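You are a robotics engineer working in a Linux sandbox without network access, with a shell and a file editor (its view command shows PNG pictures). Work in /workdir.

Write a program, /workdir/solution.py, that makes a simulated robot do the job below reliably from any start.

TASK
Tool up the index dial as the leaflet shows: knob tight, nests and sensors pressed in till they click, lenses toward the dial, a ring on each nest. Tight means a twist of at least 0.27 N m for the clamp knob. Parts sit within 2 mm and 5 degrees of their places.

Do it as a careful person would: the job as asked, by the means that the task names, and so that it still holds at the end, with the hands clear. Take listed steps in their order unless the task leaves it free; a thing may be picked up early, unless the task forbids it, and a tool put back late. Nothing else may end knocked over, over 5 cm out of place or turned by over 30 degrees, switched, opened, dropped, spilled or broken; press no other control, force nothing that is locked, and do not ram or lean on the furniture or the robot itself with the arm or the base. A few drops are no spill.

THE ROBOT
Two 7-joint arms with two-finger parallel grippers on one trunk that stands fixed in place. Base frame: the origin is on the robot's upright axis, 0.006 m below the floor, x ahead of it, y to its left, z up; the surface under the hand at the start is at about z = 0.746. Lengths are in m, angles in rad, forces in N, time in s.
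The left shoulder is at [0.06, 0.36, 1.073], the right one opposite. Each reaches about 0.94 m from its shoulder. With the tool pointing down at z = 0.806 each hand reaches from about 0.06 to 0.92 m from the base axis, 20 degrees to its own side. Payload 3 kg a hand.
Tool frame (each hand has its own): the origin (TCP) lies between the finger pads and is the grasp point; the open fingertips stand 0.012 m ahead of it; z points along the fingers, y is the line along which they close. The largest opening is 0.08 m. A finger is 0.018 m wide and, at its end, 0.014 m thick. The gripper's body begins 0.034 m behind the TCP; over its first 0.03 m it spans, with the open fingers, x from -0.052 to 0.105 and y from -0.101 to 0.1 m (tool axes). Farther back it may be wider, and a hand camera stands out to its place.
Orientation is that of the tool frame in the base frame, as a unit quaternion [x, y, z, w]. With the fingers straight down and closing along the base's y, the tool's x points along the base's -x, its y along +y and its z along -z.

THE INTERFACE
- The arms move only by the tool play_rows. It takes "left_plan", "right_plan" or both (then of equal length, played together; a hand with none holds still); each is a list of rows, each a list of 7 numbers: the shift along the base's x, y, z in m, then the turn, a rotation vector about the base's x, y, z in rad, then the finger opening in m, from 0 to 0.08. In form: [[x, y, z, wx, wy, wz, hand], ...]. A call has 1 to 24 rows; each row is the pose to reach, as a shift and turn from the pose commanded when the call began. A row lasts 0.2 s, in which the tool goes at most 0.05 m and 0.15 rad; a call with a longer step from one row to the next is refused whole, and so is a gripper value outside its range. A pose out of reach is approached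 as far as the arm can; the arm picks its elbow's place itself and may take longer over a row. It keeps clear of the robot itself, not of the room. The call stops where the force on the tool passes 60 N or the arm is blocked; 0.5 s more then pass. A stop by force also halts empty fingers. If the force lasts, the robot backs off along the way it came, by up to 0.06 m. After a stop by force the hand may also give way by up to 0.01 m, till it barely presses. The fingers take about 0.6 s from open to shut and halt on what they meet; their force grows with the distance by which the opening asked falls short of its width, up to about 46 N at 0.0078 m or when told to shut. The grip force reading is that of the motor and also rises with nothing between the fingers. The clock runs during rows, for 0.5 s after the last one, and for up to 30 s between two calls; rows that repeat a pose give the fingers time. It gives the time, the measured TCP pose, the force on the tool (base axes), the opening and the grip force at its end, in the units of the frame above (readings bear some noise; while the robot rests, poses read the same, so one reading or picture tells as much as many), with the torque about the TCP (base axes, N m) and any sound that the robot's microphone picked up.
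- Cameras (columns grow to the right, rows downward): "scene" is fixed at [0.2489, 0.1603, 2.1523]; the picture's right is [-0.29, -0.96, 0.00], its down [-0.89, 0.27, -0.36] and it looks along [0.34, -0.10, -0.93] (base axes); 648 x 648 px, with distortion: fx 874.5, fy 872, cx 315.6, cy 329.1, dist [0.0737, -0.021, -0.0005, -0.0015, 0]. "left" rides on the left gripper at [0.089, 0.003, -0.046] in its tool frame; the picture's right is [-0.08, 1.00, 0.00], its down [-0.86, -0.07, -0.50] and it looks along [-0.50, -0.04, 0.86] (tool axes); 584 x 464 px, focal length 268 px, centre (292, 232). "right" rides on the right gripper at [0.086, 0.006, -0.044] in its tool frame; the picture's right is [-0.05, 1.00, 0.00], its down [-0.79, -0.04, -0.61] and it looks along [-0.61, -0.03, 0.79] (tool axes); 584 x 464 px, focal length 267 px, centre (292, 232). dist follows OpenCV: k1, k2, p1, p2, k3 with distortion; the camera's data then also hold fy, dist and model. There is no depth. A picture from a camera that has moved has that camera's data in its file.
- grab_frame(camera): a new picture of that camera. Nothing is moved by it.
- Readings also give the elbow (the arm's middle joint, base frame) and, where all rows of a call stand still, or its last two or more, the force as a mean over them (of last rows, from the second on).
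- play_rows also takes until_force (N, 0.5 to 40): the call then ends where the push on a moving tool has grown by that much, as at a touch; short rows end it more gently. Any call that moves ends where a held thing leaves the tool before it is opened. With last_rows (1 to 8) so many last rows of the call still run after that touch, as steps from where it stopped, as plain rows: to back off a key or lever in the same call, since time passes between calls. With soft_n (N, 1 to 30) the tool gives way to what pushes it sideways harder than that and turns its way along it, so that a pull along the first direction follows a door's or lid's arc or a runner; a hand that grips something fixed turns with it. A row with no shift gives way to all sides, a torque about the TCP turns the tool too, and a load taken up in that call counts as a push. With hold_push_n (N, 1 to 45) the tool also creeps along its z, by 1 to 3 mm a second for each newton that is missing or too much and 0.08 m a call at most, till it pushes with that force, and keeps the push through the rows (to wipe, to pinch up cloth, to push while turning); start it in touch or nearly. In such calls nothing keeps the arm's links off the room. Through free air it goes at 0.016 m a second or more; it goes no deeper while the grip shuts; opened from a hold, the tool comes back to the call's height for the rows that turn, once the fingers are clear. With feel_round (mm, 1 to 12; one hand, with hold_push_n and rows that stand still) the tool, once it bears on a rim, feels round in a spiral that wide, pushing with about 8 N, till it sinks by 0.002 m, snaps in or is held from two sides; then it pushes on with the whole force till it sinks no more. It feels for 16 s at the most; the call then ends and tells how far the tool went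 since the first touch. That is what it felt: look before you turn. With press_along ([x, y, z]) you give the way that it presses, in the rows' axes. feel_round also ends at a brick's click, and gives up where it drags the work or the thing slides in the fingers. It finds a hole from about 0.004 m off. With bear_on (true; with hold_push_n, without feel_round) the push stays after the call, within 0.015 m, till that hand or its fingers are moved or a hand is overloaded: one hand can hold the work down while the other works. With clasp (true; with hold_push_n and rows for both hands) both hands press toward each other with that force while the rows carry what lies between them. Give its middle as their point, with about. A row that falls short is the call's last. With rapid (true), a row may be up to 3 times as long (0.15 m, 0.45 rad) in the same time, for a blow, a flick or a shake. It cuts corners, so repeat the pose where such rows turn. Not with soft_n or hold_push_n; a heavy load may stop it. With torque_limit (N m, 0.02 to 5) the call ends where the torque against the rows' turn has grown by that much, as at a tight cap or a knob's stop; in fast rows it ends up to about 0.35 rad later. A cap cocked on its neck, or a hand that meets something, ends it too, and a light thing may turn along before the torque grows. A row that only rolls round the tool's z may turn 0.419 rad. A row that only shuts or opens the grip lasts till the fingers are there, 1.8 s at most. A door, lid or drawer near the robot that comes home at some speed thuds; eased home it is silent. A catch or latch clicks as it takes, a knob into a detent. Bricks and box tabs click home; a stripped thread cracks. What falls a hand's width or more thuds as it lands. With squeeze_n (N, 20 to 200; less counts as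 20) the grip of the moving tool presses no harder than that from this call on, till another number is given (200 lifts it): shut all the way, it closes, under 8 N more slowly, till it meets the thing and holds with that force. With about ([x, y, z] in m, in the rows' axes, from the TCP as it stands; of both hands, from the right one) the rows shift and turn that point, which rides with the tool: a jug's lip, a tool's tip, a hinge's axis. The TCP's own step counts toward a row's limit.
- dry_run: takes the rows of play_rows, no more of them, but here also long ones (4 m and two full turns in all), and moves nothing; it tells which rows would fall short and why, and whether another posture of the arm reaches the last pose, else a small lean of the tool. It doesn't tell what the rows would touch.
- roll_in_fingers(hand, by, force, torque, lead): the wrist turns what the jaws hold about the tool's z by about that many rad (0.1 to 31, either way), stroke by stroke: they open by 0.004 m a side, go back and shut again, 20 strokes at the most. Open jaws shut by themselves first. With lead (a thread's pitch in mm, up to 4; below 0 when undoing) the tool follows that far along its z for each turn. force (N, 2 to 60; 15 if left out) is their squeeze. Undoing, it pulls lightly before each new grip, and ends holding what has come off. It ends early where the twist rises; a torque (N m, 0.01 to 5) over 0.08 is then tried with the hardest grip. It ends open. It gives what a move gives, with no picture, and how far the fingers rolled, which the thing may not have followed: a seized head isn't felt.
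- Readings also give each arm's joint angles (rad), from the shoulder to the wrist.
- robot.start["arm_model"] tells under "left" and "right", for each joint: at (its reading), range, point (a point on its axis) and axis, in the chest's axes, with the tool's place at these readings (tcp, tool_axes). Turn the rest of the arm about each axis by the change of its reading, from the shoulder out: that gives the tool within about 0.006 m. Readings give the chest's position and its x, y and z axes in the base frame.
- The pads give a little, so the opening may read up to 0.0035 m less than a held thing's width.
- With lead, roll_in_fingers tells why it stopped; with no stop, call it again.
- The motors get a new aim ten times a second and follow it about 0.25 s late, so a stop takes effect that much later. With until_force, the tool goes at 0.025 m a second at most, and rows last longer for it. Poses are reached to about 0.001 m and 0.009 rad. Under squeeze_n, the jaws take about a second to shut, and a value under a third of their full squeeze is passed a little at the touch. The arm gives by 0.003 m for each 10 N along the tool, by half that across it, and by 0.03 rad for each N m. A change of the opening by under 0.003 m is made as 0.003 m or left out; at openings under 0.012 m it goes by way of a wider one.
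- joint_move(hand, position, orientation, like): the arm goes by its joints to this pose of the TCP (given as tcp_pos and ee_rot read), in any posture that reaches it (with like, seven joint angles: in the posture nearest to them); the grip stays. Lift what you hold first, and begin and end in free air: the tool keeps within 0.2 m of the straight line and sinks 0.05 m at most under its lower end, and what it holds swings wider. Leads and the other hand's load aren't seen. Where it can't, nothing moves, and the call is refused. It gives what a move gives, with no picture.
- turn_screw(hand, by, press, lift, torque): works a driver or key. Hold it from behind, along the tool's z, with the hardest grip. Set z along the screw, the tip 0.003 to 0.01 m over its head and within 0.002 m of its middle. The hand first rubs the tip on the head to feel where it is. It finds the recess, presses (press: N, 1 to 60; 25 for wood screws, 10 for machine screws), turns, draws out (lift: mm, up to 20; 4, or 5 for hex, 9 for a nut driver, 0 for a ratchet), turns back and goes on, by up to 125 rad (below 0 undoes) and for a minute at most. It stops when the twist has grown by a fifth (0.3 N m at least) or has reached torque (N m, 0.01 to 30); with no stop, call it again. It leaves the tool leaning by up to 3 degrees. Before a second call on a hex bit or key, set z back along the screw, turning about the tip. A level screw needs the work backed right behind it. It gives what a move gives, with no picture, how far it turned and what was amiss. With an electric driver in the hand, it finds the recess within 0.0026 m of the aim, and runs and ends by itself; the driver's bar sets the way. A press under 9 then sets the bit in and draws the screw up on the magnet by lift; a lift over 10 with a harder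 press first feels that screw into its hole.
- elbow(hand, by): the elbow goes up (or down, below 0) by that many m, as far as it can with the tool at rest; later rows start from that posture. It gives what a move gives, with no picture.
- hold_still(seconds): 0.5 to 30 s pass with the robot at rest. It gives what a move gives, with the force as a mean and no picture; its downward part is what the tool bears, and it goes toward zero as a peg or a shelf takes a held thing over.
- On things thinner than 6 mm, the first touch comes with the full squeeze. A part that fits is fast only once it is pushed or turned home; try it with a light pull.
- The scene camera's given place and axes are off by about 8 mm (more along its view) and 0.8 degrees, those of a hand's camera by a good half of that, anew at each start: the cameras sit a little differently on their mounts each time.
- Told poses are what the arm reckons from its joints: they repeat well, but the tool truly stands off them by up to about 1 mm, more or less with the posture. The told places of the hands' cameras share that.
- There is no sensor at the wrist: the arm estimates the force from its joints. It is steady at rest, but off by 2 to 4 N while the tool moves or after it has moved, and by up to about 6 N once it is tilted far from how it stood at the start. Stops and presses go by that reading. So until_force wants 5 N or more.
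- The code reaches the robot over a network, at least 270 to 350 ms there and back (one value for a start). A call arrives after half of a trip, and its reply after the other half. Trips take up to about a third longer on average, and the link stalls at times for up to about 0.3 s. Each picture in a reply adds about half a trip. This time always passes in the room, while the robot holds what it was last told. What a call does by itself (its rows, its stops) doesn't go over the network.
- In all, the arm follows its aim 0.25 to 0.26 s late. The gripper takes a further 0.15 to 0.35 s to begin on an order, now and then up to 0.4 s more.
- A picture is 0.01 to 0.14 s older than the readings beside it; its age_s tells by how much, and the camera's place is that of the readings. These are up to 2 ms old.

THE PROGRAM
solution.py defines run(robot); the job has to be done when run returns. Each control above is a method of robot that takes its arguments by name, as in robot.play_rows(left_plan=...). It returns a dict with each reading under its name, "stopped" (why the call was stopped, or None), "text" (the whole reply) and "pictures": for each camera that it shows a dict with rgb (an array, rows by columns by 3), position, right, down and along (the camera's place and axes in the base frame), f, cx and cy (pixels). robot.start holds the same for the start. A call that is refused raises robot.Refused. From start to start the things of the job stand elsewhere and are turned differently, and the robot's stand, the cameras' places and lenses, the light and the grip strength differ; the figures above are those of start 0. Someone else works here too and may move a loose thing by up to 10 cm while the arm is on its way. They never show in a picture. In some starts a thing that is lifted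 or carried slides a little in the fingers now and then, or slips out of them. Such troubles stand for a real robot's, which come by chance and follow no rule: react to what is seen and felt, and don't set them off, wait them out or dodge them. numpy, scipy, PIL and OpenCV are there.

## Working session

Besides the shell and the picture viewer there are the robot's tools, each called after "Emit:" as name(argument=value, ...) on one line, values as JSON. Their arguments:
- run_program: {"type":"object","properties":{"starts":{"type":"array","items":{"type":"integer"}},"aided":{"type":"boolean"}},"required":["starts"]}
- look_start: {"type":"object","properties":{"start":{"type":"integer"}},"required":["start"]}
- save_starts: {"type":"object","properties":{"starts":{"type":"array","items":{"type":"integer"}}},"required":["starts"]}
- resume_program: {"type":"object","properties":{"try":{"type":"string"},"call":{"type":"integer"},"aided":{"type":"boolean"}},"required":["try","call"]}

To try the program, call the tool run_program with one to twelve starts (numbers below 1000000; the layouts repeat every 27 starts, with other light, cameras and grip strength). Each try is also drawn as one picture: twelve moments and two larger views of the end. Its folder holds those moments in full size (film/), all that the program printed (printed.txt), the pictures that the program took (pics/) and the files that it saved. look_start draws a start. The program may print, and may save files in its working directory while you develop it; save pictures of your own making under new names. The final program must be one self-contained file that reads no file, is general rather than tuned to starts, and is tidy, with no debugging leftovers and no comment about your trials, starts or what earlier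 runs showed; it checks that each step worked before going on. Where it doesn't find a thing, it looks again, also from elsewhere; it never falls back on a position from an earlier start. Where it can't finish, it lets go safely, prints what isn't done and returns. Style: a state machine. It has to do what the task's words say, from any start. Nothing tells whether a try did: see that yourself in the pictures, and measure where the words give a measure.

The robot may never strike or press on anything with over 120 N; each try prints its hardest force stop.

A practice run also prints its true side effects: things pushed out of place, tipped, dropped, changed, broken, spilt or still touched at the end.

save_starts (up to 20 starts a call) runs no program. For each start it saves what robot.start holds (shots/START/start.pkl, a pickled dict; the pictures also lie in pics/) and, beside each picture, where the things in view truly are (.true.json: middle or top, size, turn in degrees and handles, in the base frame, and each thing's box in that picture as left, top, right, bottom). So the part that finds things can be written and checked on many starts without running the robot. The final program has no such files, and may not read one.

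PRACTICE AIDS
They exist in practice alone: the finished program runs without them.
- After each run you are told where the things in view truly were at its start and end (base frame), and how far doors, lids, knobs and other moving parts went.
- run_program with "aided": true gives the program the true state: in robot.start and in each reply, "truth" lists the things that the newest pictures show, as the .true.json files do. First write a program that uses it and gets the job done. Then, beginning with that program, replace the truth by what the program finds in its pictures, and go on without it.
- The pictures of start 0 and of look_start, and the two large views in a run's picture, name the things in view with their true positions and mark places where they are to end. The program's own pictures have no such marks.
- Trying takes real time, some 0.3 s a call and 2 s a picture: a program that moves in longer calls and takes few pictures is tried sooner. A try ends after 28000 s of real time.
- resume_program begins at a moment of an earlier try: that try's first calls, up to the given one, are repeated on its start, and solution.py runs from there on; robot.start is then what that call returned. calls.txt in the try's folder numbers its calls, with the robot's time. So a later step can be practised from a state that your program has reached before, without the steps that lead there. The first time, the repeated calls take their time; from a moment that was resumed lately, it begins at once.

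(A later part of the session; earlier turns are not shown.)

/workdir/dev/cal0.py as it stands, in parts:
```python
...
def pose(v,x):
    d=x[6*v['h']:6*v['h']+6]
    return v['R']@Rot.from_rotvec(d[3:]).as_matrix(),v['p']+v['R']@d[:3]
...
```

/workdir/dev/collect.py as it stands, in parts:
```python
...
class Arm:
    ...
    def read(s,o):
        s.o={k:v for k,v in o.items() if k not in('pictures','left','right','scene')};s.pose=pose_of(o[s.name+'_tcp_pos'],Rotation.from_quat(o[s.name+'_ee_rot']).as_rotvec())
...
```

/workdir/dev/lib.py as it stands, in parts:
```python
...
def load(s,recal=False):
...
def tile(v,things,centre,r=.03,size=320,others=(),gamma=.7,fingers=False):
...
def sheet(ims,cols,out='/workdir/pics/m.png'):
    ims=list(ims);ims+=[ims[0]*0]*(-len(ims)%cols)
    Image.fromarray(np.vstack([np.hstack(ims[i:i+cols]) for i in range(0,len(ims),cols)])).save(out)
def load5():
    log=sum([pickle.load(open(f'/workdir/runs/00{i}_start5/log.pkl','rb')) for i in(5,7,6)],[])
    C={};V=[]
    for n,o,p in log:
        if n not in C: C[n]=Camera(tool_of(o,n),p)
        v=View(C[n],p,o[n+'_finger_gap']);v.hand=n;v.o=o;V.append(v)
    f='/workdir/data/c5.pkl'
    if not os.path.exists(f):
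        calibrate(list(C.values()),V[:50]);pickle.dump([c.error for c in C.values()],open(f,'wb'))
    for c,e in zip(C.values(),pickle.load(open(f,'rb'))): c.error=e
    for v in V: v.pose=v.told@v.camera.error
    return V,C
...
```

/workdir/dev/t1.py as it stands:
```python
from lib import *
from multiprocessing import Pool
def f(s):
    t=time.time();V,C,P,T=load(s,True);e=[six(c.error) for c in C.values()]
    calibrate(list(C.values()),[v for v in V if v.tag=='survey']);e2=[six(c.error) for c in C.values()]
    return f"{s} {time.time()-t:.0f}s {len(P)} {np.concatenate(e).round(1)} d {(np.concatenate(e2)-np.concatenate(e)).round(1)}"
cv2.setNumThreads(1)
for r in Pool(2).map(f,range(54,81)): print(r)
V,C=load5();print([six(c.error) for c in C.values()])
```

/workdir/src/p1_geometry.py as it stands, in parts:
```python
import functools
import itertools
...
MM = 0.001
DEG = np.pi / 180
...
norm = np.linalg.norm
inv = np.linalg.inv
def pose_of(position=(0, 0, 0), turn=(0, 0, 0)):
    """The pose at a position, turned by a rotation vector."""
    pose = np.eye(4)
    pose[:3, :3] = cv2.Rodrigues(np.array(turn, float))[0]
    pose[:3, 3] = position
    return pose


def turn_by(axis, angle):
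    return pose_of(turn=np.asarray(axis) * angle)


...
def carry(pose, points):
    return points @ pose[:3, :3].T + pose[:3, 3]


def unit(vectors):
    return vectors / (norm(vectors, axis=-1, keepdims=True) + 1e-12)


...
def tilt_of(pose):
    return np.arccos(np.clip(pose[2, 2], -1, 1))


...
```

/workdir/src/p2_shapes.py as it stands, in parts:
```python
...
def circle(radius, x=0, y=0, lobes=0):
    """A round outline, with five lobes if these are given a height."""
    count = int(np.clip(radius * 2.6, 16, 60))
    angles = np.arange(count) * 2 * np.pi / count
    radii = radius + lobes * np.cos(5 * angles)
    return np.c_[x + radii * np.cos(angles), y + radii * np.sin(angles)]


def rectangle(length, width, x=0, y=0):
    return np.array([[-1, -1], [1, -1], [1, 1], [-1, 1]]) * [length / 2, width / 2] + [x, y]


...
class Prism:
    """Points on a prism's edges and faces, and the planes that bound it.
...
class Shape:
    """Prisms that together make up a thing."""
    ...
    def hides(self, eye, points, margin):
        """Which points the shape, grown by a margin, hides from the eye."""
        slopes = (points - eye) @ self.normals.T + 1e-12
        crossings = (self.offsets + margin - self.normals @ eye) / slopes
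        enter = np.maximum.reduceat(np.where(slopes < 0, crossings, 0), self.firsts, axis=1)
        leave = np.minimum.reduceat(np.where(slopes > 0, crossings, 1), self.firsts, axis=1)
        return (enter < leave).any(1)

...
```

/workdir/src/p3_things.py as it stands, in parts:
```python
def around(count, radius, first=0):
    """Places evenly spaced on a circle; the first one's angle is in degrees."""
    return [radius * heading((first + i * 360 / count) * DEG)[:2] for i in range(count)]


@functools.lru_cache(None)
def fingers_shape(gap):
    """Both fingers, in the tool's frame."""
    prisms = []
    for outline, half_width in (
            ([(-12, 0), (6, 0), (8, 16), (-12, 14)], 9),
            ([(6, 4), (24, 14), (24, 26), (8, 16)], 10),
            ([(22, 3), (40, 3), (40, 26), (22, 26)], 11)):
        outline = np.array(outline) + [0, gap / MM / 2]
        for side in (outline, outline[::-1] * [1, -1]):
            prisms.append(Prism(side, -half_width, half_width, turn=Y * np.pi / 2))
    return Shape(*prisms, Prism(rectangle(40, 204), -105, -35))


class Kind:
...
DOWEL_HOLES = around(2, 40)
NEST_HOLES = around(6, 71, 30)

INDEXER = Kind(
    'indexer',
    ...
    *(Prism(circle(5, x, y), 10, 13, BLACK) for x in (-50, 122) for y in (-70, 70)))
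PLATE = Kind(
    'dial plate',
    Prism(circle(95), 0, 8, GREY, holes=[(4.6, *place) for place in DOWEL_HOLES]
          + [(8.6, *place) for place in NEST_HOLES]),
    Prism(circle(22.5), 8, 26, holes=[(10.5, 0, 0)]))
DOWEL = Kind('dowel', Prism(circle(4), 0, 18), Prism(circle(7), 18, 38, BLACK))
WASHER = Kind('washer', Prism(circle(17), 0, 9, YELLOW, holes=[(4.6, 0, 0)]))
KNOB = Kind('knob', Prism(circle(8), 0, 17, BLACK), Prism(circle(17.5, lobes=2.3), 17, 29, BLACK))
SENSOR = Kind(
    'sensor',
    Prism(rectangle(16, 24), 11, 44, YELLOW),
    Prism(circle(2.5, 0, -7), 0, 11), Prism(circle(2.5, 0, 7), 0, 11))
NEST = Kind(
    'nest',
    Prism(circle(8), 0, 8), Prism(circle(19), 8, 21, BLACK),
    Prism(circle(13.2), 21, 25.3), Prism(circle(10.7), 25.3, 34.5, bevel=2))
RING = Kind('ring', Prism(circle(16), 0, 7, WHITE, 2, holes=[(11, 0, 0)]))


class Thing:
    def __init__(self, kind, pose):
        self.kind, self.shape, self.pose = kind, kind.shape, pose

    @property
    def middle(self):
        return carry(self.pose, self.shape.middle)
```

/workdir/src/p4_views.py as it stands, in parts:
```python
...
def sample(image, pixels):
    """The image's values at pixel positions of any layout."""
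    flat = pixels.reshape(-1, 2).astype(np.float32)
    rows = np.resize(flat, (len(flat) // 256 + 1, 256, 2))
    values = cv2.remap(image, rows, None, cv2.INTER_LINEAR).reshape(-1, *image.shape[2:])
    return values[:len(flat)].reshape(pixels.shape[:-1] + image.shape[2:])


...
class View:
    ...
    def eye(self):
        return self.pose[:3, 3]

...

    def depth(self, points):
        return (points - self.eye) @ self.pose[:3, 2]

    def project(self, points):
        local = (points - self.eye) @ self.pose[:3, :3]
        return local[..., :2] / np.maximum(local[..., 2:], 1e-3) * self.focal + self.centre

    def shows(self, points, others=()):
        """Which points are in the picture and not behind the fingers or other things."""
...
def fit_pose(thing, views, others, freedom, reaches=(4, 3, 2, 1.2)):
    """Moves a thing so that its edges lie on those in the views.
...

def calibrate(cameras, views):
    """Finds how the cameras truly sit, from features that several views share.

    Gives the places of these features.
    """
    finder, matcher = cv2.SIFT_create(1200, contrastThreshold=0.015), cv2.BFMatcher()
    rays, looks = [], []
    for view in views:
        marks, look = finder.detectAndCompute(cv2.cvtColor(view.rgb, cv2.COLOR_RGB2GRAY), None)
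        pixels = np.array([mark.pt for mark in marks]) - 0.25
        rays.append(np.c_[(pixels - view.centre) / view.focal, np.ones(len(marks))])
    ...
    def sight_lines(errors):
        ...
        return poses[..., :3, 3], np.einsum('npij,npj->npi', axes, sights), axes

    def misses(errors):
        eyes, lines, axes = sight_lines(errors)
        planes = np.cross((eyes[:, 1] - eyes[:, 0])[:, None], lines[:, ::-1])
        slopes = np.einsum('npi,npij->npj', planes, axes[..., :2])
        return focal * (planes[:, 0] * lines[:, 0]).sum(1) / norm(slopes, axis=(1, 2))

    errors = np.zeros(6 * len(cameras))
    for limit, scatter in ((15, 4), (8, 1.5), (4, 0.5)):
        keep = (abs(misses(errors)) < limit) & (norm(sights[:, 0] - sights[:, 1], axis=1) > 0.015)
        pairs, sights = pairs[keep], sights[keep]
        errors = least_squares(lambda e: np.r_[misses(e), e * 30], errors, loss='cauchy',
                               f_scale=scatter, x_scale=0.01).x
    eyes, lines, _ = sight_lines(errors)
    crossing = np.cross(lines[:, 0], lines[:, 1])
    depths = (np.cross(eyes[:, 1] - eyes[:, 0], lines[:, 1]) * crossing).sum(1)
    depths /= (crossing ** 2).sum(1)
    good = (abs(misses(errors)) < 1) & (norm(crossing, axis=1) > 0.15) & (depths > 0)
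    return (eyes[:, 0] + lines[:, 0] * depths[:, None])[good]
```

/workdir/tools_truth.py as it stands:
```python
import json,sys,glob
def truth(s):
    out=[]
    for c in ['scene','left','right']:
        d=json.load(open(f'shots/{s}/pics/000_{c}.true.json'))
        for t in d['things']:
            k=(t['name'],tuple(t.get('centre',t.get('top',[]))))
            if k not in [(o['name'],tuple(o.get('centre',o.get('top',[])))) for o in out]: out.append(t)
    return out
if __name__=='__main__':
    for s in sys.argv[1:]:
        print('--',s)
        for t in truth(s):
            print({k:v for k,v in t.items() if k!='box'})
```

```bash
cd /workdir/dev && cat > t2.py <<'E'
from lib import *
acc={}
for s in range(54,81):
    V,C,P,T=load(s)
    D=pickle.load(open(f'/workdir/data/s{s}.pkl','rb'))
    for v,l in zip(V,D['log']):
        g=l[2][v.hand+'_finger_gap']
        for side in(1,-1):
            y=(np.arange(450)/15-5)*MM+g/2;z=(np.arange(600)/15-25)*MM
            Pt=np.stack(np.broadcast_arrays(.009,side*y[None],z[:,None]),-1)
            im=sample(v.rgb.astype(np.float32),v.project(carry(v.tool,Pt)))
            acc.setdefault((g>.06,side),[]).append(im.astype(np.uint8))
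    if s<57: print([l[2][v.hand+'_finger_gap'] for v,l in zip(V,D['log'])])
ims=[]
for k,a in acc.items():
    im=(255*(np.mean(a,0)/255)**.7).astype(np.uint8)
    for i in range(0,450,30):
        for j in range(15,600,30): cv2.circle(im,(i+15,j),2 if (i+15-75)%150==0 and (j-375)%150==0 else 1,(255,0,0),-1)
    ims.append(im)
sheet(ims,4)
E
python t2.py
```

```text
[0.08, 0.08, 0.08, 0.08, 0.08, 0.08, 0.08, 0.08, 0.08, 0.08, 0.08, 0.08, 0.08, 0.08, 0.08, 0.08, 0.04, 0.04]
[0.0801, 0.0801, 0.0801, 0.0801, 0.0801, 0.0801, 0.0801, 0.0801, 0.0399, 0.0801, 0.0801, 0.0801, 0.0801, 0.0801, 0.0801, 0.0801, 0.0801, 0.0399]
[0.0801, 0.0801, 0.0801, 0.0801, 0.0801, 0.0801, 0.0801, 0.0801, 0.0399, 0.0801, 0.0801, 0.0801, 0.0801, 0.0801, 0.0801, 0.0801, 0.0801, 0.0399, 0.0399]
```

View /workdir/pics/m.png

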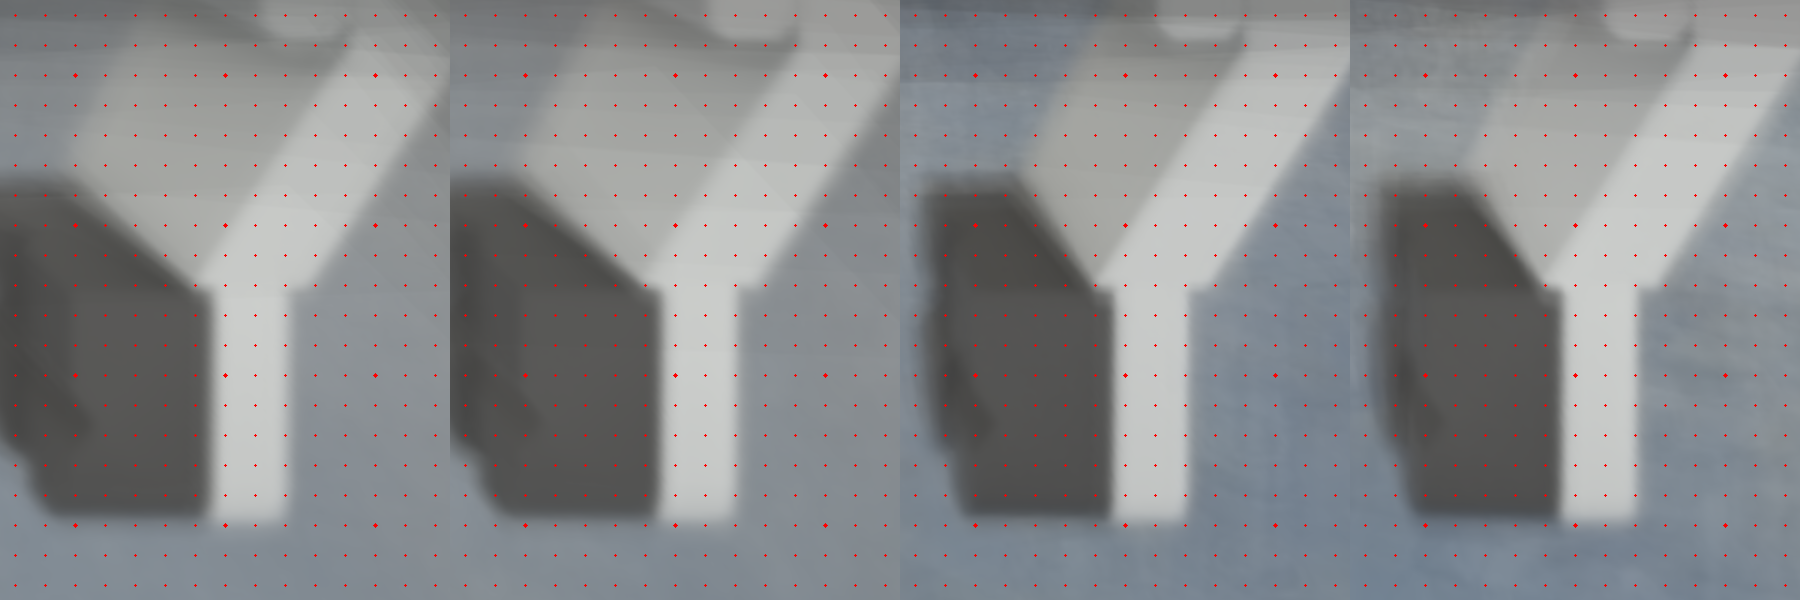

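```bash
cd /workdir && python - <<'E'
s=open('src/p4_views.py').read()
s=s.replace('''def calibrate(cameras, views):
    """Finds how the cameras truly sit, from features that several views share.
''','''def tcp_seen_by(camera, views):
    """Where the TCP lies in a camera's frame, from the open pads in its views."""
    own = [view for view in views if view.camera is camera]
    blend = copy.copy(own[0])
    blend.smooth = np.mean([view.smooth for view in own], axis=0)
    blend.pose, blend.fingers = camera.mount @ camera.error, PALM
    pads = Thing(PADS, np.eye(4))
    fit_pose(pads, [blend], [], (3, 3, 3, 0, 0, 0), (2.5, 1.5, 1))
    return carry(inv(blend.pose), pads.pose[:3, 3])


def calibrate(cameras, views):
    """Finds how the cameras truly sit, from the pads and from features that views share.
''')
s=s.replace('''    errors = np.zeros(6 * len(cameras))
    for limit, scatter in ((15, 4), (8, 1.5), (4, 0.5)):
        keep = (abs(misses(errors)) < limit) & (norm(sights[:, 0] - sights[:, 1], axis=1) > 0.015)
        pairs, sights = pairs[keep], sights[keep]
        errors = least_squares(lambda e: np.r_[misses(e), e * 30], errors, loss='cauchy',
                               f_scale=scatter, x_scale=0.01).x
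    eyes, lines, _ = sight_lines(errors)
''','''    def all_misses(errors):
        feature_misses = misses(errors)
        pad_misses = [carry(c.mount @ c.error, tcp) / MM for c, tcp in zip(cameras, tcps)]
        return np.r_[feature_misses, np.repeat(pad_misses, 60), errors * 30]

    errors, tcps = np.zeros(6 * len(cameras)), []
    for limit, scatter in ((15, 4), (8, 1.5), (4, 0.5)):
        keep = (abs(misses(errors)) < limit) & (norm(sights[:, 0] - sights[:, 1], axis=1) > 0.015)
        pairs, sights = pairs[keep], sights[keep]
        errors = least_squares(all_misses, errors, loss='cauchy', f_scale=scatter, x_scale=0.01).x
        eyes, lines, _ = sight_lines(errors)
        tcps = [tcp_seen_by(camera, views) for camera in cameras if scatter < 2]
''')
open('src/p4_views.py','w').write(s)
s=open('src/p3_things.py').read()
s=s.replace('''            ([(-12, 0), (6, 0), (8, 16), (-12, 14)], 9),
            ([(6, 4), (24, 14), (24, 26), (8, 16)], 10),
            ([(22, 3), (40, 3), (40, 26), (22, 26)], 11)):''','''            ([(-10, 0), (6, 0), (6, 14.5), (-10, 14.5)], 9),
            ([(6, 7.5), (23, 17), (23, 26.5), (6, 16)], 10),
            ([(22, 11), (40, 3), (40, 26.5), (22, 26.5)], 11)):''')
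s=s.replace('''    return Shape(*prisms, Prism(rectangle(40, 204), -105, -35))''','''    return Shape(*prisms, HAND_BODY)''')
s=s.replace('''@functools.lru''','''HAND_BODY = Prism(rectangle(42, 204), -105, -35)
PALM = Shape(HAND_BODY)


@functools.lru''')
s=s.replace('''INDEXER = Kind(''','''PADS = Kind('pads', *(Prism(rectangle(0.2, 9.1, 8.9, y), -5.7, 9.6, BLACK, 0)
                      for y in (-44.55, 44.55)))
INDEXER = Kind(''')
open('src/p3_things.py','w').write(s)
E
sed -i 's/^import functools/import copy\nimport functools/' src/p1_geometry.py
cd dev && cat > t3.py <<'E'
from lib import *
A=[]
for s in range(54,81):
    V,C,P,T=load(s)
    for c in C.values():
        t=tcp_seen_by(c,[v for v in V if v.tag!='hover']);A.append(carry(c.mount@c.error,t)*1000)
A=np.array(A);R=np.array([[.89,0,-.46],[0,1,0],[.46,0,.89]]);A=A@R.T;print(A.T.round(1));print(A.mean(0),A.std(0))
E
python t3.py
```

```text
[[ 0.5 -0.6 -0.2 -0.7 -0.2  0.2 -0.3  0.  -0.1  0.1 -0.1  0.5 -0.6  1.   0.3  0.3 -0.4 -0.3  0.6 -0.1 -0.3 -0.3 -0.6  0.2 -0.  -0.2  0.1 -0.2  0.2 -0.3  0.1 -0.  -0.2  0.1 -0.2 -0.3 -0.2 -0.3  0.3
  -0.1  0.   0.1 -0.4  0.  -0.  -0.4 -0.6  0.3  0.3 -0.  -0.1 -0.2  0.3  0.5]
 [ 0.2  0.1 -0.3  0.2 -0.1 -0.3  0.1  0.3 -0.1 -0.1 -0.4  0.6  0.2 -0.8  0.1  0.2 -0.   0.4  0.2  0.2 -0.3 -0.2  0.   0.   0.7  0.   0.5 -0.1  0.2  0.3  0.3  0.1 -0.6 -0.1  0.7 -1.3 -0.1  0.1 -0.2
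   0.1  0.4  0.1 -0.9  0.2  0.3 -0.  -0.2  0.1  0.2 -0.3 -0.  -0.3  0.8 -0.2]
 [ 0.1  1.   0.2  0.5 -0.1  0.3  1.   0.2 -0.3  1.1  0.6  0.4 -0.1 -1.9 -0.1  0.4 -0.4  0.7 -0.1  0.5  0.2  0.2 -0.1 -0.2  0.6 -0.5 -0.1  0.4 -0.4  0.2  0.1 -0.3  0.   0.2 -0.2 -0.1  1.2  0.2  0.
  -0.1 -0.5 -1.   0.4  0.6 -0.5  0.2 -0.2 -0.4 -0.   0.  -0.1 -0.5 -0.5 -0.2]]
[-0.05  0.01  0.05] [0.34 0.37 0.51]
```

```bash
cd /workdir/dev && python t1.py | awk '{print}' | tail -8 && cat > t4.py <<'E'
from lib import *
sys.path.insert(0,'..');os.chdir('..')
from tools_truth import truth
V,C=load5();KK={'dial plate':PLATE,'pull dowel':DOWEL,'thick washer':WASHER,'sample ring':RING,'ring sensor':SENSOR,'clamp knob':KNOB,'ring nest':NEST}
ims=[];seen=set()
for t in truth(5):
    k=KK[t['name']];R=turn_by(Z,t['yaw']*DEG)
    if k is SENSOR: R=turn_by(Z,(t['yaw']-90)*DEG)@turn_by(Y,np.pi/2)
    if k is PLATE: R=R@turn_by(Z,np.pi/2)
    th=Thing(k,pose_of(t['centre'])@R@pose_of(-k.shape.middle));c=th.middle
    vs=sorted([v for v in V[:50] if v.shows(carry(th.pose,k.shape.points)).mean()>.95],key=lambda v:v.depth(c))[:8]
    t0=time.time();q=fit_pose(th,vs,[],(3,3,3,5,5,20));print(k.name,round(q,2),(th.middle-c)*1000,round(tilt_of(th.pose)/DEG,1),round(time.time()-t0,2))
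    if k not in seen and k is not PLATE: seen.add(k);ims+=[tile(v,[th],c) for v in vs[:3]]
sheet(ims,6)
E
python t4.py
```

```text
74 6s 2215 [ 2.3 -1.1 -2.5  2.7 10.5  1.5 -3.2 -2.4 -1.1 -0.9  3.3 -4.2] d [-0.  -0.1 -0.  -0.4 -0.   0.3 -0.1 -0.1  0.1 -0.3  0.6  0.3]
75 5s 1818 [ 2.1  2.5 -2.   6.9 -4.5 -0.1 -0.8 -3.7 -4.3 -3.1 -1.3 -0.4] d [ 0.   0.  -0.1  0.4  0.3 -0.7 -0.1  0.1 -0.   0.3 -0.1 -0.1]
76 5s 1939 [-4.5  2.8 -6.7 -3.2  1.1 -2.2  2.4  0.2  0.2  5.5 -7.   6.1] d [-0.1 -0.1  0.1 -0.2 -0.1 -0.7 -0.  -0.  -0.1 -0.4 -0.  -0.4]
77 5s 2068 [ 2.1 -4.7  1.7 -0.5  4.4  6.6  3.  -6.3 -1.1  4.3  1.3 -0.9] d [ 0.  -0.1 -0.  -0.3 -0.1 -0.   0.1 -0.1  0.1 -0.3  0.   0.1]
78 4s 1549 [ -4.9  -3.5 -16.2   5.7   3.9  -1.6   0.5  -2.5 -11.8  -0.6  -7.   -0.5] d [-0.   0.   0.  -0.   0.1 -0.1 -0.  -0.   0.   0.   0.1  0.2]
79 4s 1373 [-2.2 -2.6 -6.7  5.  -2.8 -5.5 -0.1 -0.3  2.6 -1.5  3.3  1.3] d [ 0.  -0.1  0.  -0.6 -0.2 -0.  -0.  -0.1  0.1 -0.6  0.4  0.4]
80 4s 2420 [ 3.7  0.1 -5.9  4.8 -1.8 -1.7 -4.1 -3.4 -2.7 -0.3 -0.1 -0.8] d [-0.1 -0.   0.  -0.2  0.2  0.  -0.   0.   0.  -0.1  0.  -0. ]
[array([  0.45,  -3.38, -10.22,  -3.  , -14.57,   6.45]), array([ -0.19,   0.63,   0.9 , -12.16,  -3.85,   7.  ])]
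dial plate 0.57 [-1.09 -0.24  0.11] 0.2 0.07
dowel 0.62 [-0.42 -0.11  1.25] 0.5 0.02
dowel 0.55 [-0.71  0.31  0.62] 0.7 0.02
washer 0.75 [-0.62  0.81  0.35] 1.2 0.02
ring 0.78 [-1.16  0.78  0.21] 3.0 0.03
ring 0.77 [-1.11  1.04  0.14] 2.4 0.03
ring 0.78 [-0.27  0.74  0.26] 2.3 0.02
ring 0.79 [-0.14  0.91  0.16] 2.2 0.02
ring 0.77 [-0.39  0.37  0.18] 2.9 0.03
ring 0.76 [-0.23  0.66  0.03] 2.6 0.03
sensor 0.56 [-1.05 -0.47  0.94] 89.2 0.03
sensor 0.56 [-0.54  0.46  0.35] 89.4 0.03
knob 0.63 [-0.68 -0.21 -0.29] 1.2 0.03
nest 0.56 [-0.54  0.44 -1.05] 2.4 0.04
nest 0.44 [ 0.04  0.69 -2.27] 1.4 0.04
nest 0.58 [-0.08  0.12 -2.1 ] 1.1 0.04
```

View /workdir/pics/m.png

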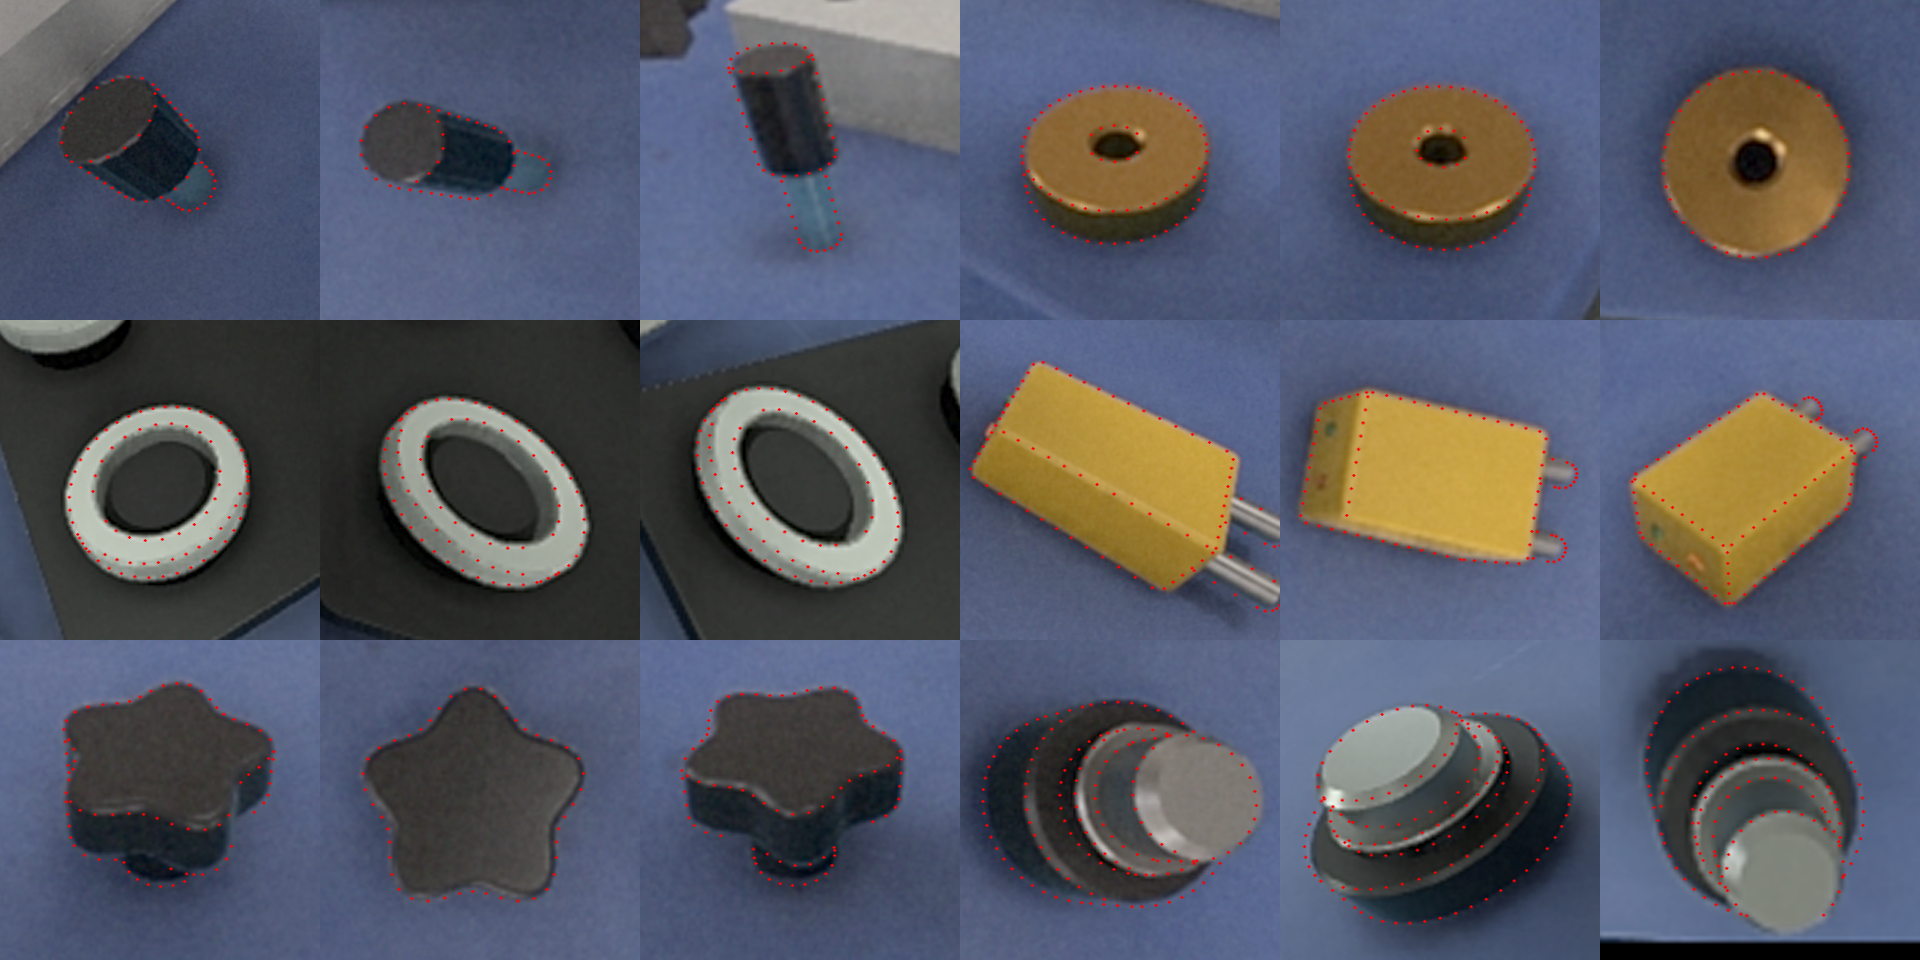

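```bash
cd /workdir/dev && rm ../data/c5.pkl && sed -i "s/calibrate(list(C.values()),V\[:50\])/calibrate(list(C.values()),[v for v in V[:50] if v.o[v.hand+'_finger_gap']>.079])/" lib.py && cat >> lib.py <<'E'
KK={'dial plate':PLATE,'pull dowel':DOWEL,'thick washer':WASHER,'sample ring':RING,'ring sensor':SENSOR,'clamp knob':KNOB,'ring nest':NEST}
def from_truth(t):
    k=KK[t['name']];R=turn_by(Z,t['yaw']*DEG)
    if k is SENSOR: R=turn_by(Z,(t['yaw']-90)*DEG)@turn_by(Y,np.pi/2)
    if k is PLATE: R=R@turn_by(Z,np.pi/2)
    return Thing(k,pose_of(t['centre'])@R@pose_of(-k.shape.middle))
def tune(make,x,cases,steps=(.8,.4,.2),fixed=()):
    x=np.array(x,float)
    def score(x):
        sh=Shape(*make(*x));r=[]
        for th,vs,free in cases:
            t=Thing(th.kind,th.pose);t.shape=sh;r.append(fit_pose(t,vs,[],free,(2,1.2)))
        return np.mean(r)
    best=first=score(x)
    for st in steps:
        for i in range(len(x)):
            for d in(st,-st):
                moved=False
                while True:
                    y=x.copy();y[i]+=d
                    q=score(y)
                    if q<=best+2e-4: break
                    x,best,moved=y,q,True
                if moved: break
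    return x,first,best
E
cat > t5.py <<'E'
from lib import *
sys.path.insert(0,'..');os.chdir('..')
from tools_truth import truth
from multiprocessing import Pool
cv2.setNumThreads(1)
cases={}
for s in [5,5,5,54,55,56,57,58,59,62,64,68,72]:
    if s==5: V=load5()[0][:50];T=truth(5)
    else: V,C,P,T=load(s)
    zs=[];L=[]
    for t in T:
        if t['name'] not in KK or t['tilt'] not in(0,90): continue
        th=from_truth(t);c=th.middle;k=th.kind
        vs=sorted([v for v in V if v.shows(carry(th.pose,k.shape.points)).mean()>.95],key=lambda v:v.depth(c))[:6]
        if len(vs)<3: continue
        q=fit_pose(th,vs,[],(3,3,3,0,0,20))
        if k in(PLATE,WASHER): zs.append(th.pose[2,3])
        vs=[v for v in vs if v.depth(c)<(.35 if k is PLATE else .24)]
        if q>.4 and len(vs)>1 and (k is RING or abs(t['foot_top_z'][0]-T[0]['foot_top_z'][0])<.0015): L.append((th,vs))
    z=np.mean(zs);print(s,np.array(zs)*1000,T[0]['foot_top_z'])
    for th,vs in L:
        k=th.kind
        if k is SENSOR: th.pose[2,3]=z+.008
        else: th.pose[2,3]=z+(.016 if k is RING else 0)
        cases.setdefault(k.name,[]).append((th,vs,(3,3,0,0,0,20)))
J={'dowel':(lambda a,b,c,d,e,f:(Prism(circle(a),0,b,bevel=e),Prism(circle(c),b,d,BLACK,f)),[4,18,7,38,1,1]),
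'washer':(lambda a,b,c,d:(Prism(circle(a),0,b,YELLOW,c,holes=[(d,0,0)]),),[17,9,1,4.6]),
'knob':(lambda a,b,c,d,e,f:(Prism(circle(a),0,b,BLACK),Prism(circle(c,lobes=d),b,e,BLACK,f)),[8,17,17.5,2.3,29,1]),
'sensor':(lambda a,b,c,d,e,f,g,h:(Prism(rectangle(a,b),c,d,YELLOW,e),Prism(circle(f,0,-g),h,c),Prism(circle(f,0,g),h,c)),[16,24,11,44,1,2.5,7,0]),
'nest':(lambda a,b,c,d,e,f,g,h,i,j,k:(Prism(circle(a),0,b),Prism(circle(c),b,d,BLACK,i),Prism(circle(e),d,f,bevel=j),Prism(circle(g),f,h,bevel=k)),[8,8,18.8,19,13.2,23.5,10.7,34,1,1,2]),
'ring':(lambda a,b,c,d,e:(Prism(circle(a),e,b,WHITE,c,holes=[(d,0,0)]),),[16,7,2,11,0]),
'dial plate':(lambda a,b,c,d,e,f,g,h,i,j:(Prism(circle(a),0,b,GREY,c,holes=[(d,*p) for p in around(2,e)]+[(f,*p) for p in around(6,g,30)]),Prism(circle(h),b,i,holes=[(j,0,0)])),[95,8,1,4.6,40,8.6,71,22.5,26,10.5])}
def f(n): return n,len(cases[n]),tune(*J[n],cases[n][:30])
for r in Pool(2).imap(f,J): print(r)
E
time python t5.py
```

```text
5 [730.82 730.32] [0.731, 0.757]
5 [730.82 730.32] [0.731, 0.757]
5 [730.82 730.32] [0.731, 0.757]
54 [745.97 745.36] [0.746, 0.772]
55 [739.79 739.11] [0.739, 0.765]
56 [735.21 734.38] [0.735, 0.761]
57 [735.43 735.4 ] [0.735, 0.761]
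58 [733.17 732.74] [0.732, 0.758]
59 [730.95 730.58] [0.731, 0.757]
62 [737.06 736.2 ] [0.736, 0.762]
64 [738.75 738.03] [0.738, 0.764]
68 [745.15 744.79] [0.744, 0.77]
72 [744.04 743.03] [0.744, 0.77]
('dowel', 12, (array([ 3.8, 17.8,  7. , 37.6,  0.8,  1. ]), np.float64(0.586025118107714), np.float64(0.6002413469081423)))
('washer', 5, (array([17. ,  8.4,  0.4,  4.2]), np.float64(0.738262008875659), np.float64(0.7671750549638288)))
('knob', 4, (array([ 8. , 16.4, 16.9,  2.5, 28. ,  0.2]), np.float64(0.5537845976764141), np.float64(0.6653852920066382)))
('sensor', 16, (array([15.2, 24. , 10.2, 44.2,  1. ,  1.5,  7. ,  0.8]), np.float64(0.5583480043914928), np.float64(0.6754038609521995)))
('nest', 21, (array([ 8. ,  7.2, 18.8, 18.2, 14. , 23.5, 10.7, 32.2,  0.2,  2.4,  0.4]), np.float64(0.5569790058561279), np.float64(0.6173119419474885)))
('ring', 33, (array([16.2,  7. ,  1.2, 10.6, -0.4]), np.float64(0.7493146729198319), np.float64(0.8792806845950073)))
('dial plate', 5, (array([94.8,  7.8,  0.2,  3.8, 40. ,  8. , 71.6, 21.9, 26. ,  9.7]), np.float64(0.5917642445162825), np.float64(0.676021870055686)))
real	0m40.714s
user	0m54.987s
sys	0m1.015s
```

```bash
cd /workdir/dev && cat > t6.py <<'E'
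from lib import *
sys.path.insert(0,'..');os.chdir('..')
from tools_truth import truth
L=[]
for s in [5,54,55,56,57,58,59,62,64,68,72,74,75,76,77]:
    if s==5: V=load5()[0];T=truth(5);z=.7304
    else: V,C,P,T=load(s)
    for t in T:
        if t['name']=='thick washer':
            th=from_truth(t);fit_pose(th,V[:50],[],(3,3,3,0,0,0));z=th.pose[2,3]
    for t in T:
        if t['name']!='ring nest' or t['tilt'] or abs(t['foot_top_z'][0]-z)>.002: continue
        th=from_truth(t);th.pose[2,3]=z;c=th.middle
        for v in V[:60]:
            if v.shows(carry(th.pose,th.shape.points)).mean()>.95 and norm(v.eye-c)<.26 and unit(c-v.eye)@v.pose[:3,2]>.75: L.append((unit(v.eye-c)[2]+norm(v.eye-c)*2,th,v,V))
L.sort(key=lambda a:a[0]);ims=[]
sh=Shape(Prism(circle(8),0,8),Prism(circle(19),8,19,BLACK,1),Prism(circle(13.5),19,24,bevel=1),Prism(circle(10.7),24,32.5,bevel=0),Prism(circle(9),32.5,34.5,bevel=0))
for _,th,v,V in L[:4]+L[14:16]:
    th.shape=sh;fit_pose(th,[v],[],(3,3,0,0,0,0));ims+=[tile(v,[],th.middle,.026,480),tile(v,[th],th.middle,.026,480)]
sheet(ims,4)
E
python t6.py
```

```text
(no output)
```

View /workdir/pics/m.png

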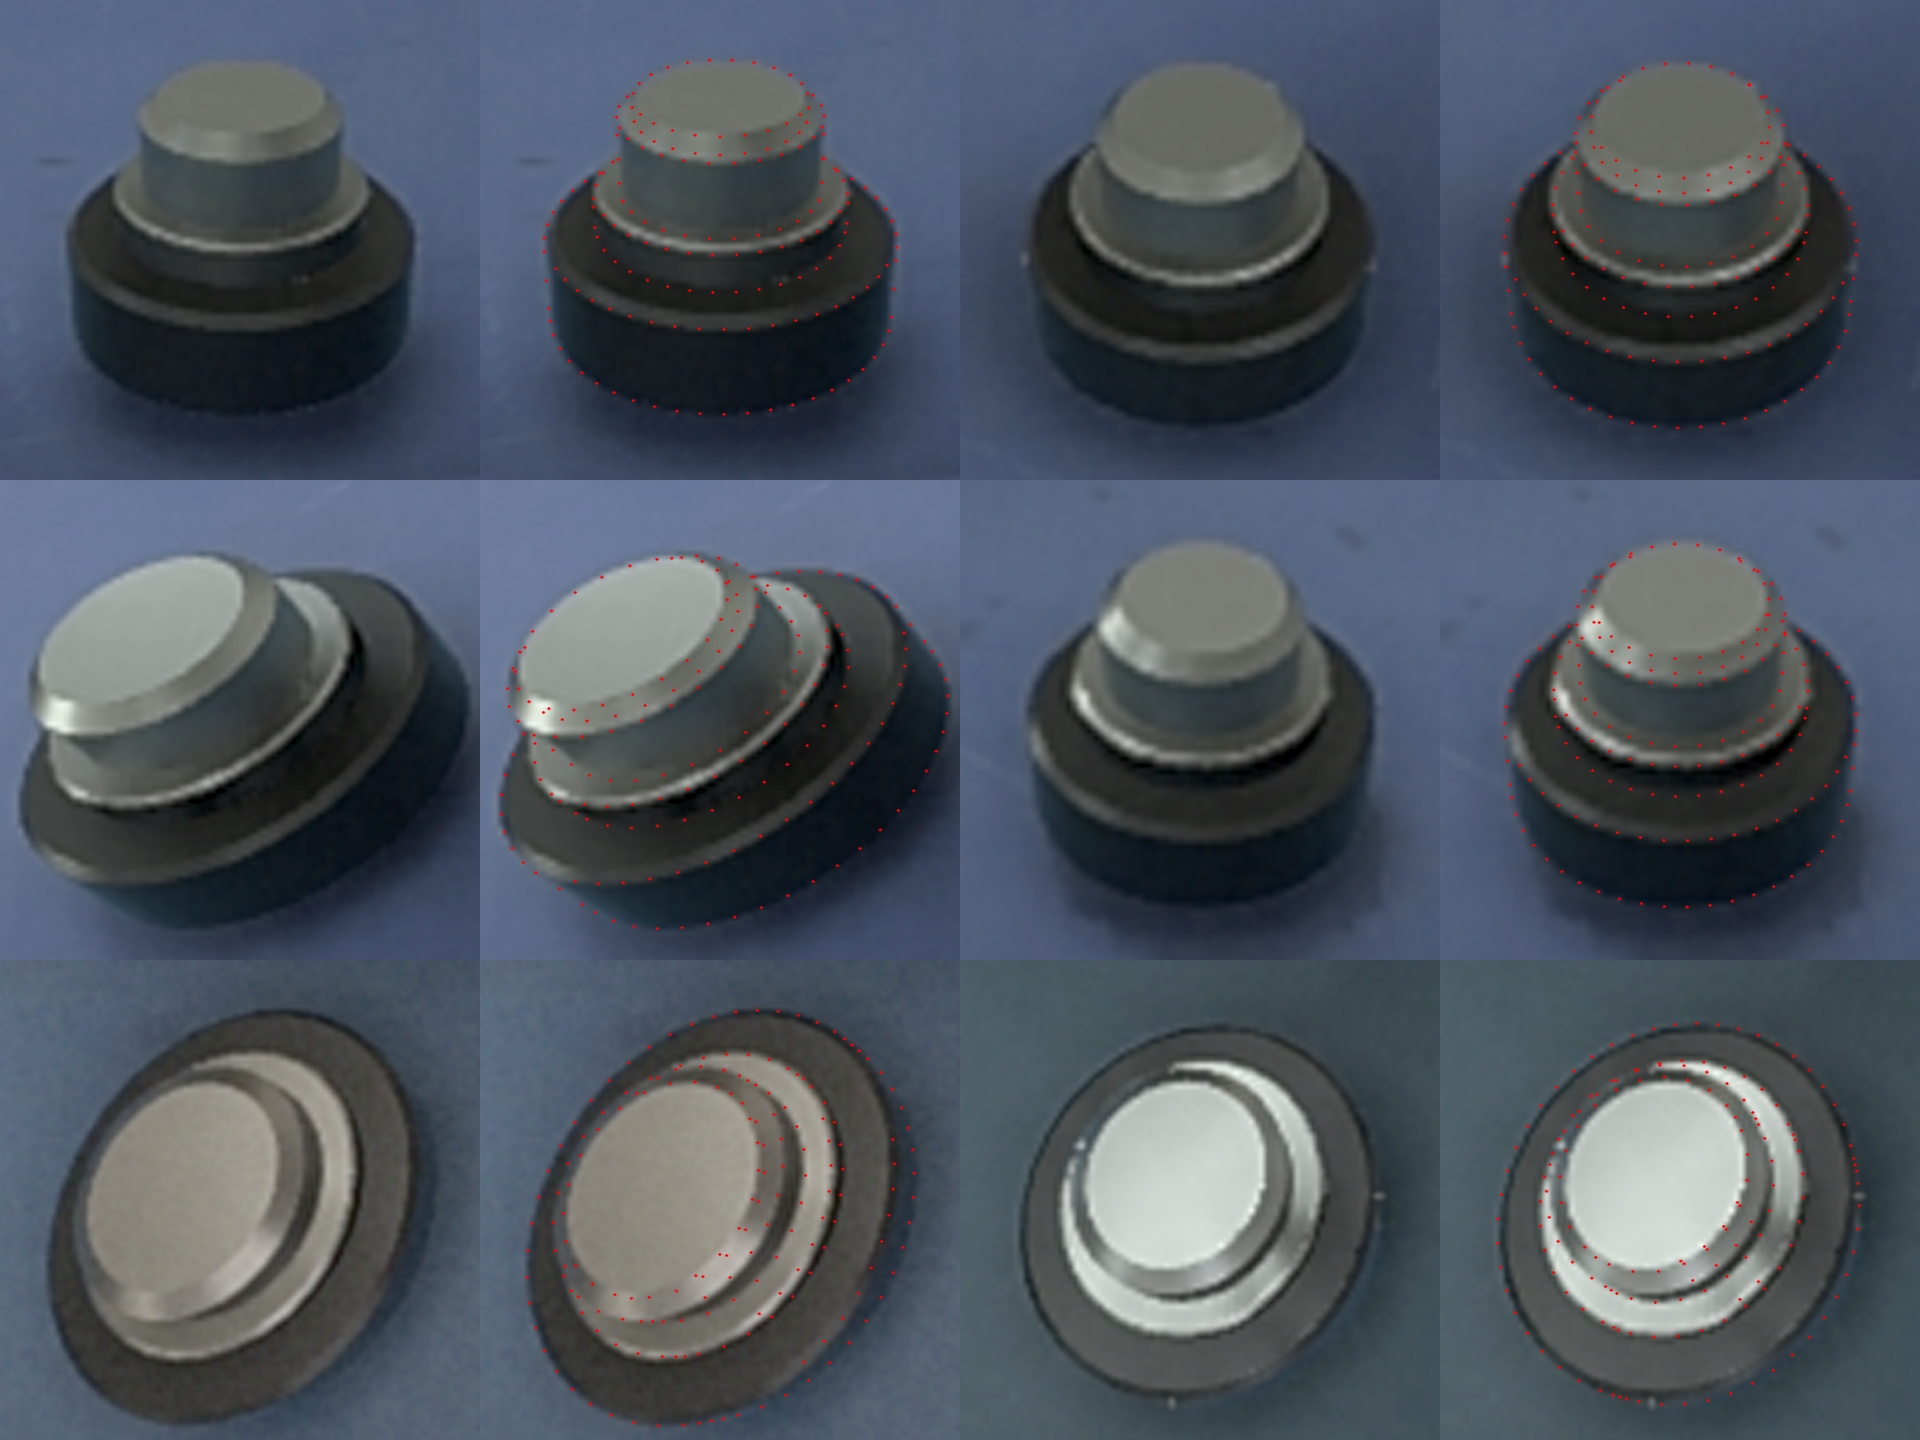

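```bash
cd /workdir && python - <<'E'
s=open('src/p3_things.py').read()
a=s.index("PLATE = Kind(");b=s.index("class Thing")
s=s[:a]+'''PLATE = Kind(
    'dial plate',
    Prism(circle(95), 0, 8, GREY, 0.5, holes=[(4, *place) for place in DOWEL_HOLES]
          + [(8.1, *place) for place in NEST_HOLES]),
    Prism(circle(22), 8, 26, holes=[(10, 0, 0)]))
DOWEL = Kind('dowel', Prism(circle(3.9), 0, 18), Prism(circle(7), 18, 38, BLACK))
WASHER = Kind('washer', Prism(circle(17), 0, 8.8, YELLOW, 0.6, holes=[(4.3, 0, 0)]))
KNOB = Kind('knob', Prism(circle(8), 0, 16.6, BLACK),
            Prism(circle(17, lobes=2.5), 16.6, 28.5, BLACK, 0.7))
SENSOR = Kind(
    'sensor',
    Prism(rectangle(15.6, 24), 10, 44, YELLOW),
    Prism(circle(1.8, 0, -7), 0, 10), Prism(circle(1.8, 0, 7), 0, 10))
NEST = Kind(
    'nest',
    Prism(circle(8), 0, 8), Prism(circle(18.9), 8, 19, BLACK), Prism(circle(13.5), 19, 24),
    Prism(circle(10.7), 24, 32.5, bevel=0), Prism(circle(9), 32.5, 34.4, bevel=0))
RING = Kind('ring', Prism(circle(16.1), 0, 7.2, WHITE, 1.2, holes=[(10.7, 0, 0)]))


'''+s[b:]
s=s.replace("around(6, 71, 30)","around(6, 71.8, 30)")
open('src/p3_things.py','w').write(s)
s=open('src/p4_views.py').read()
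s=s.replace('''    def depth(self, points):''','''    @functools.cached_property
    def clear(self):
        """1 where the picture shows the room, 0 where it shows the hand."""
        height, width = self.rgb.shape[:2]
        pixels = np.stack(np.meshgrid(np.arange(2, width, 4), np.arange(2, height, 4)), -1)
        rays = np.dstack([(pixels - self.centre) / self.focal, np.ones(pixels.shape[:2])])
        lens = self.camera.mount @ self.camera.error
        hidden = self.fingers.hides(lens[:3, 3], carry(lens, rays.reshape(-1, 3)), 2.5 * MM)
        return cv2.resize(np.float32(~hidden).reshape(pixels.shape[:2]), (width, height))

    def depth(self, points):''')
open('src/p4_views.py','w').write(s)
E
cd dev && cat > t7.py <<'E'
from lib import *
import warnings;warnings.simplefilter('ignore')
ims=[]
for s in range(54,81):
    V,C,P,T=load(s);z=T[0]['foot_top_z'][0]
    G=np.stack(np.broadcast_arrays(np.arange(1.1,.15,-.003)[:,None],np.arange(.95,-.8,-.003)[None],z+.004),-1)
    A=[]
    for v in V:
        if v.tag=='survey':
            u=v.project(G);a=sample(v.smooth,u);a[sample(v.clear,u)<.99]=np.nan;A.append(a)
    M=np.nan_to_num(np.nanmedian(A,0));im=cv2.resize((255*(M/255)**.8).astype(np.uint8),None,fx=.66,fy=.66,interpolation=cv2.INTER_AREA);cv2.putText(im,str(s),(3,15),0,.5,(255,0,0),1);ims.append(im)
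sheet(ims,5)
E
python t7.py
```

```text
(no output)
```

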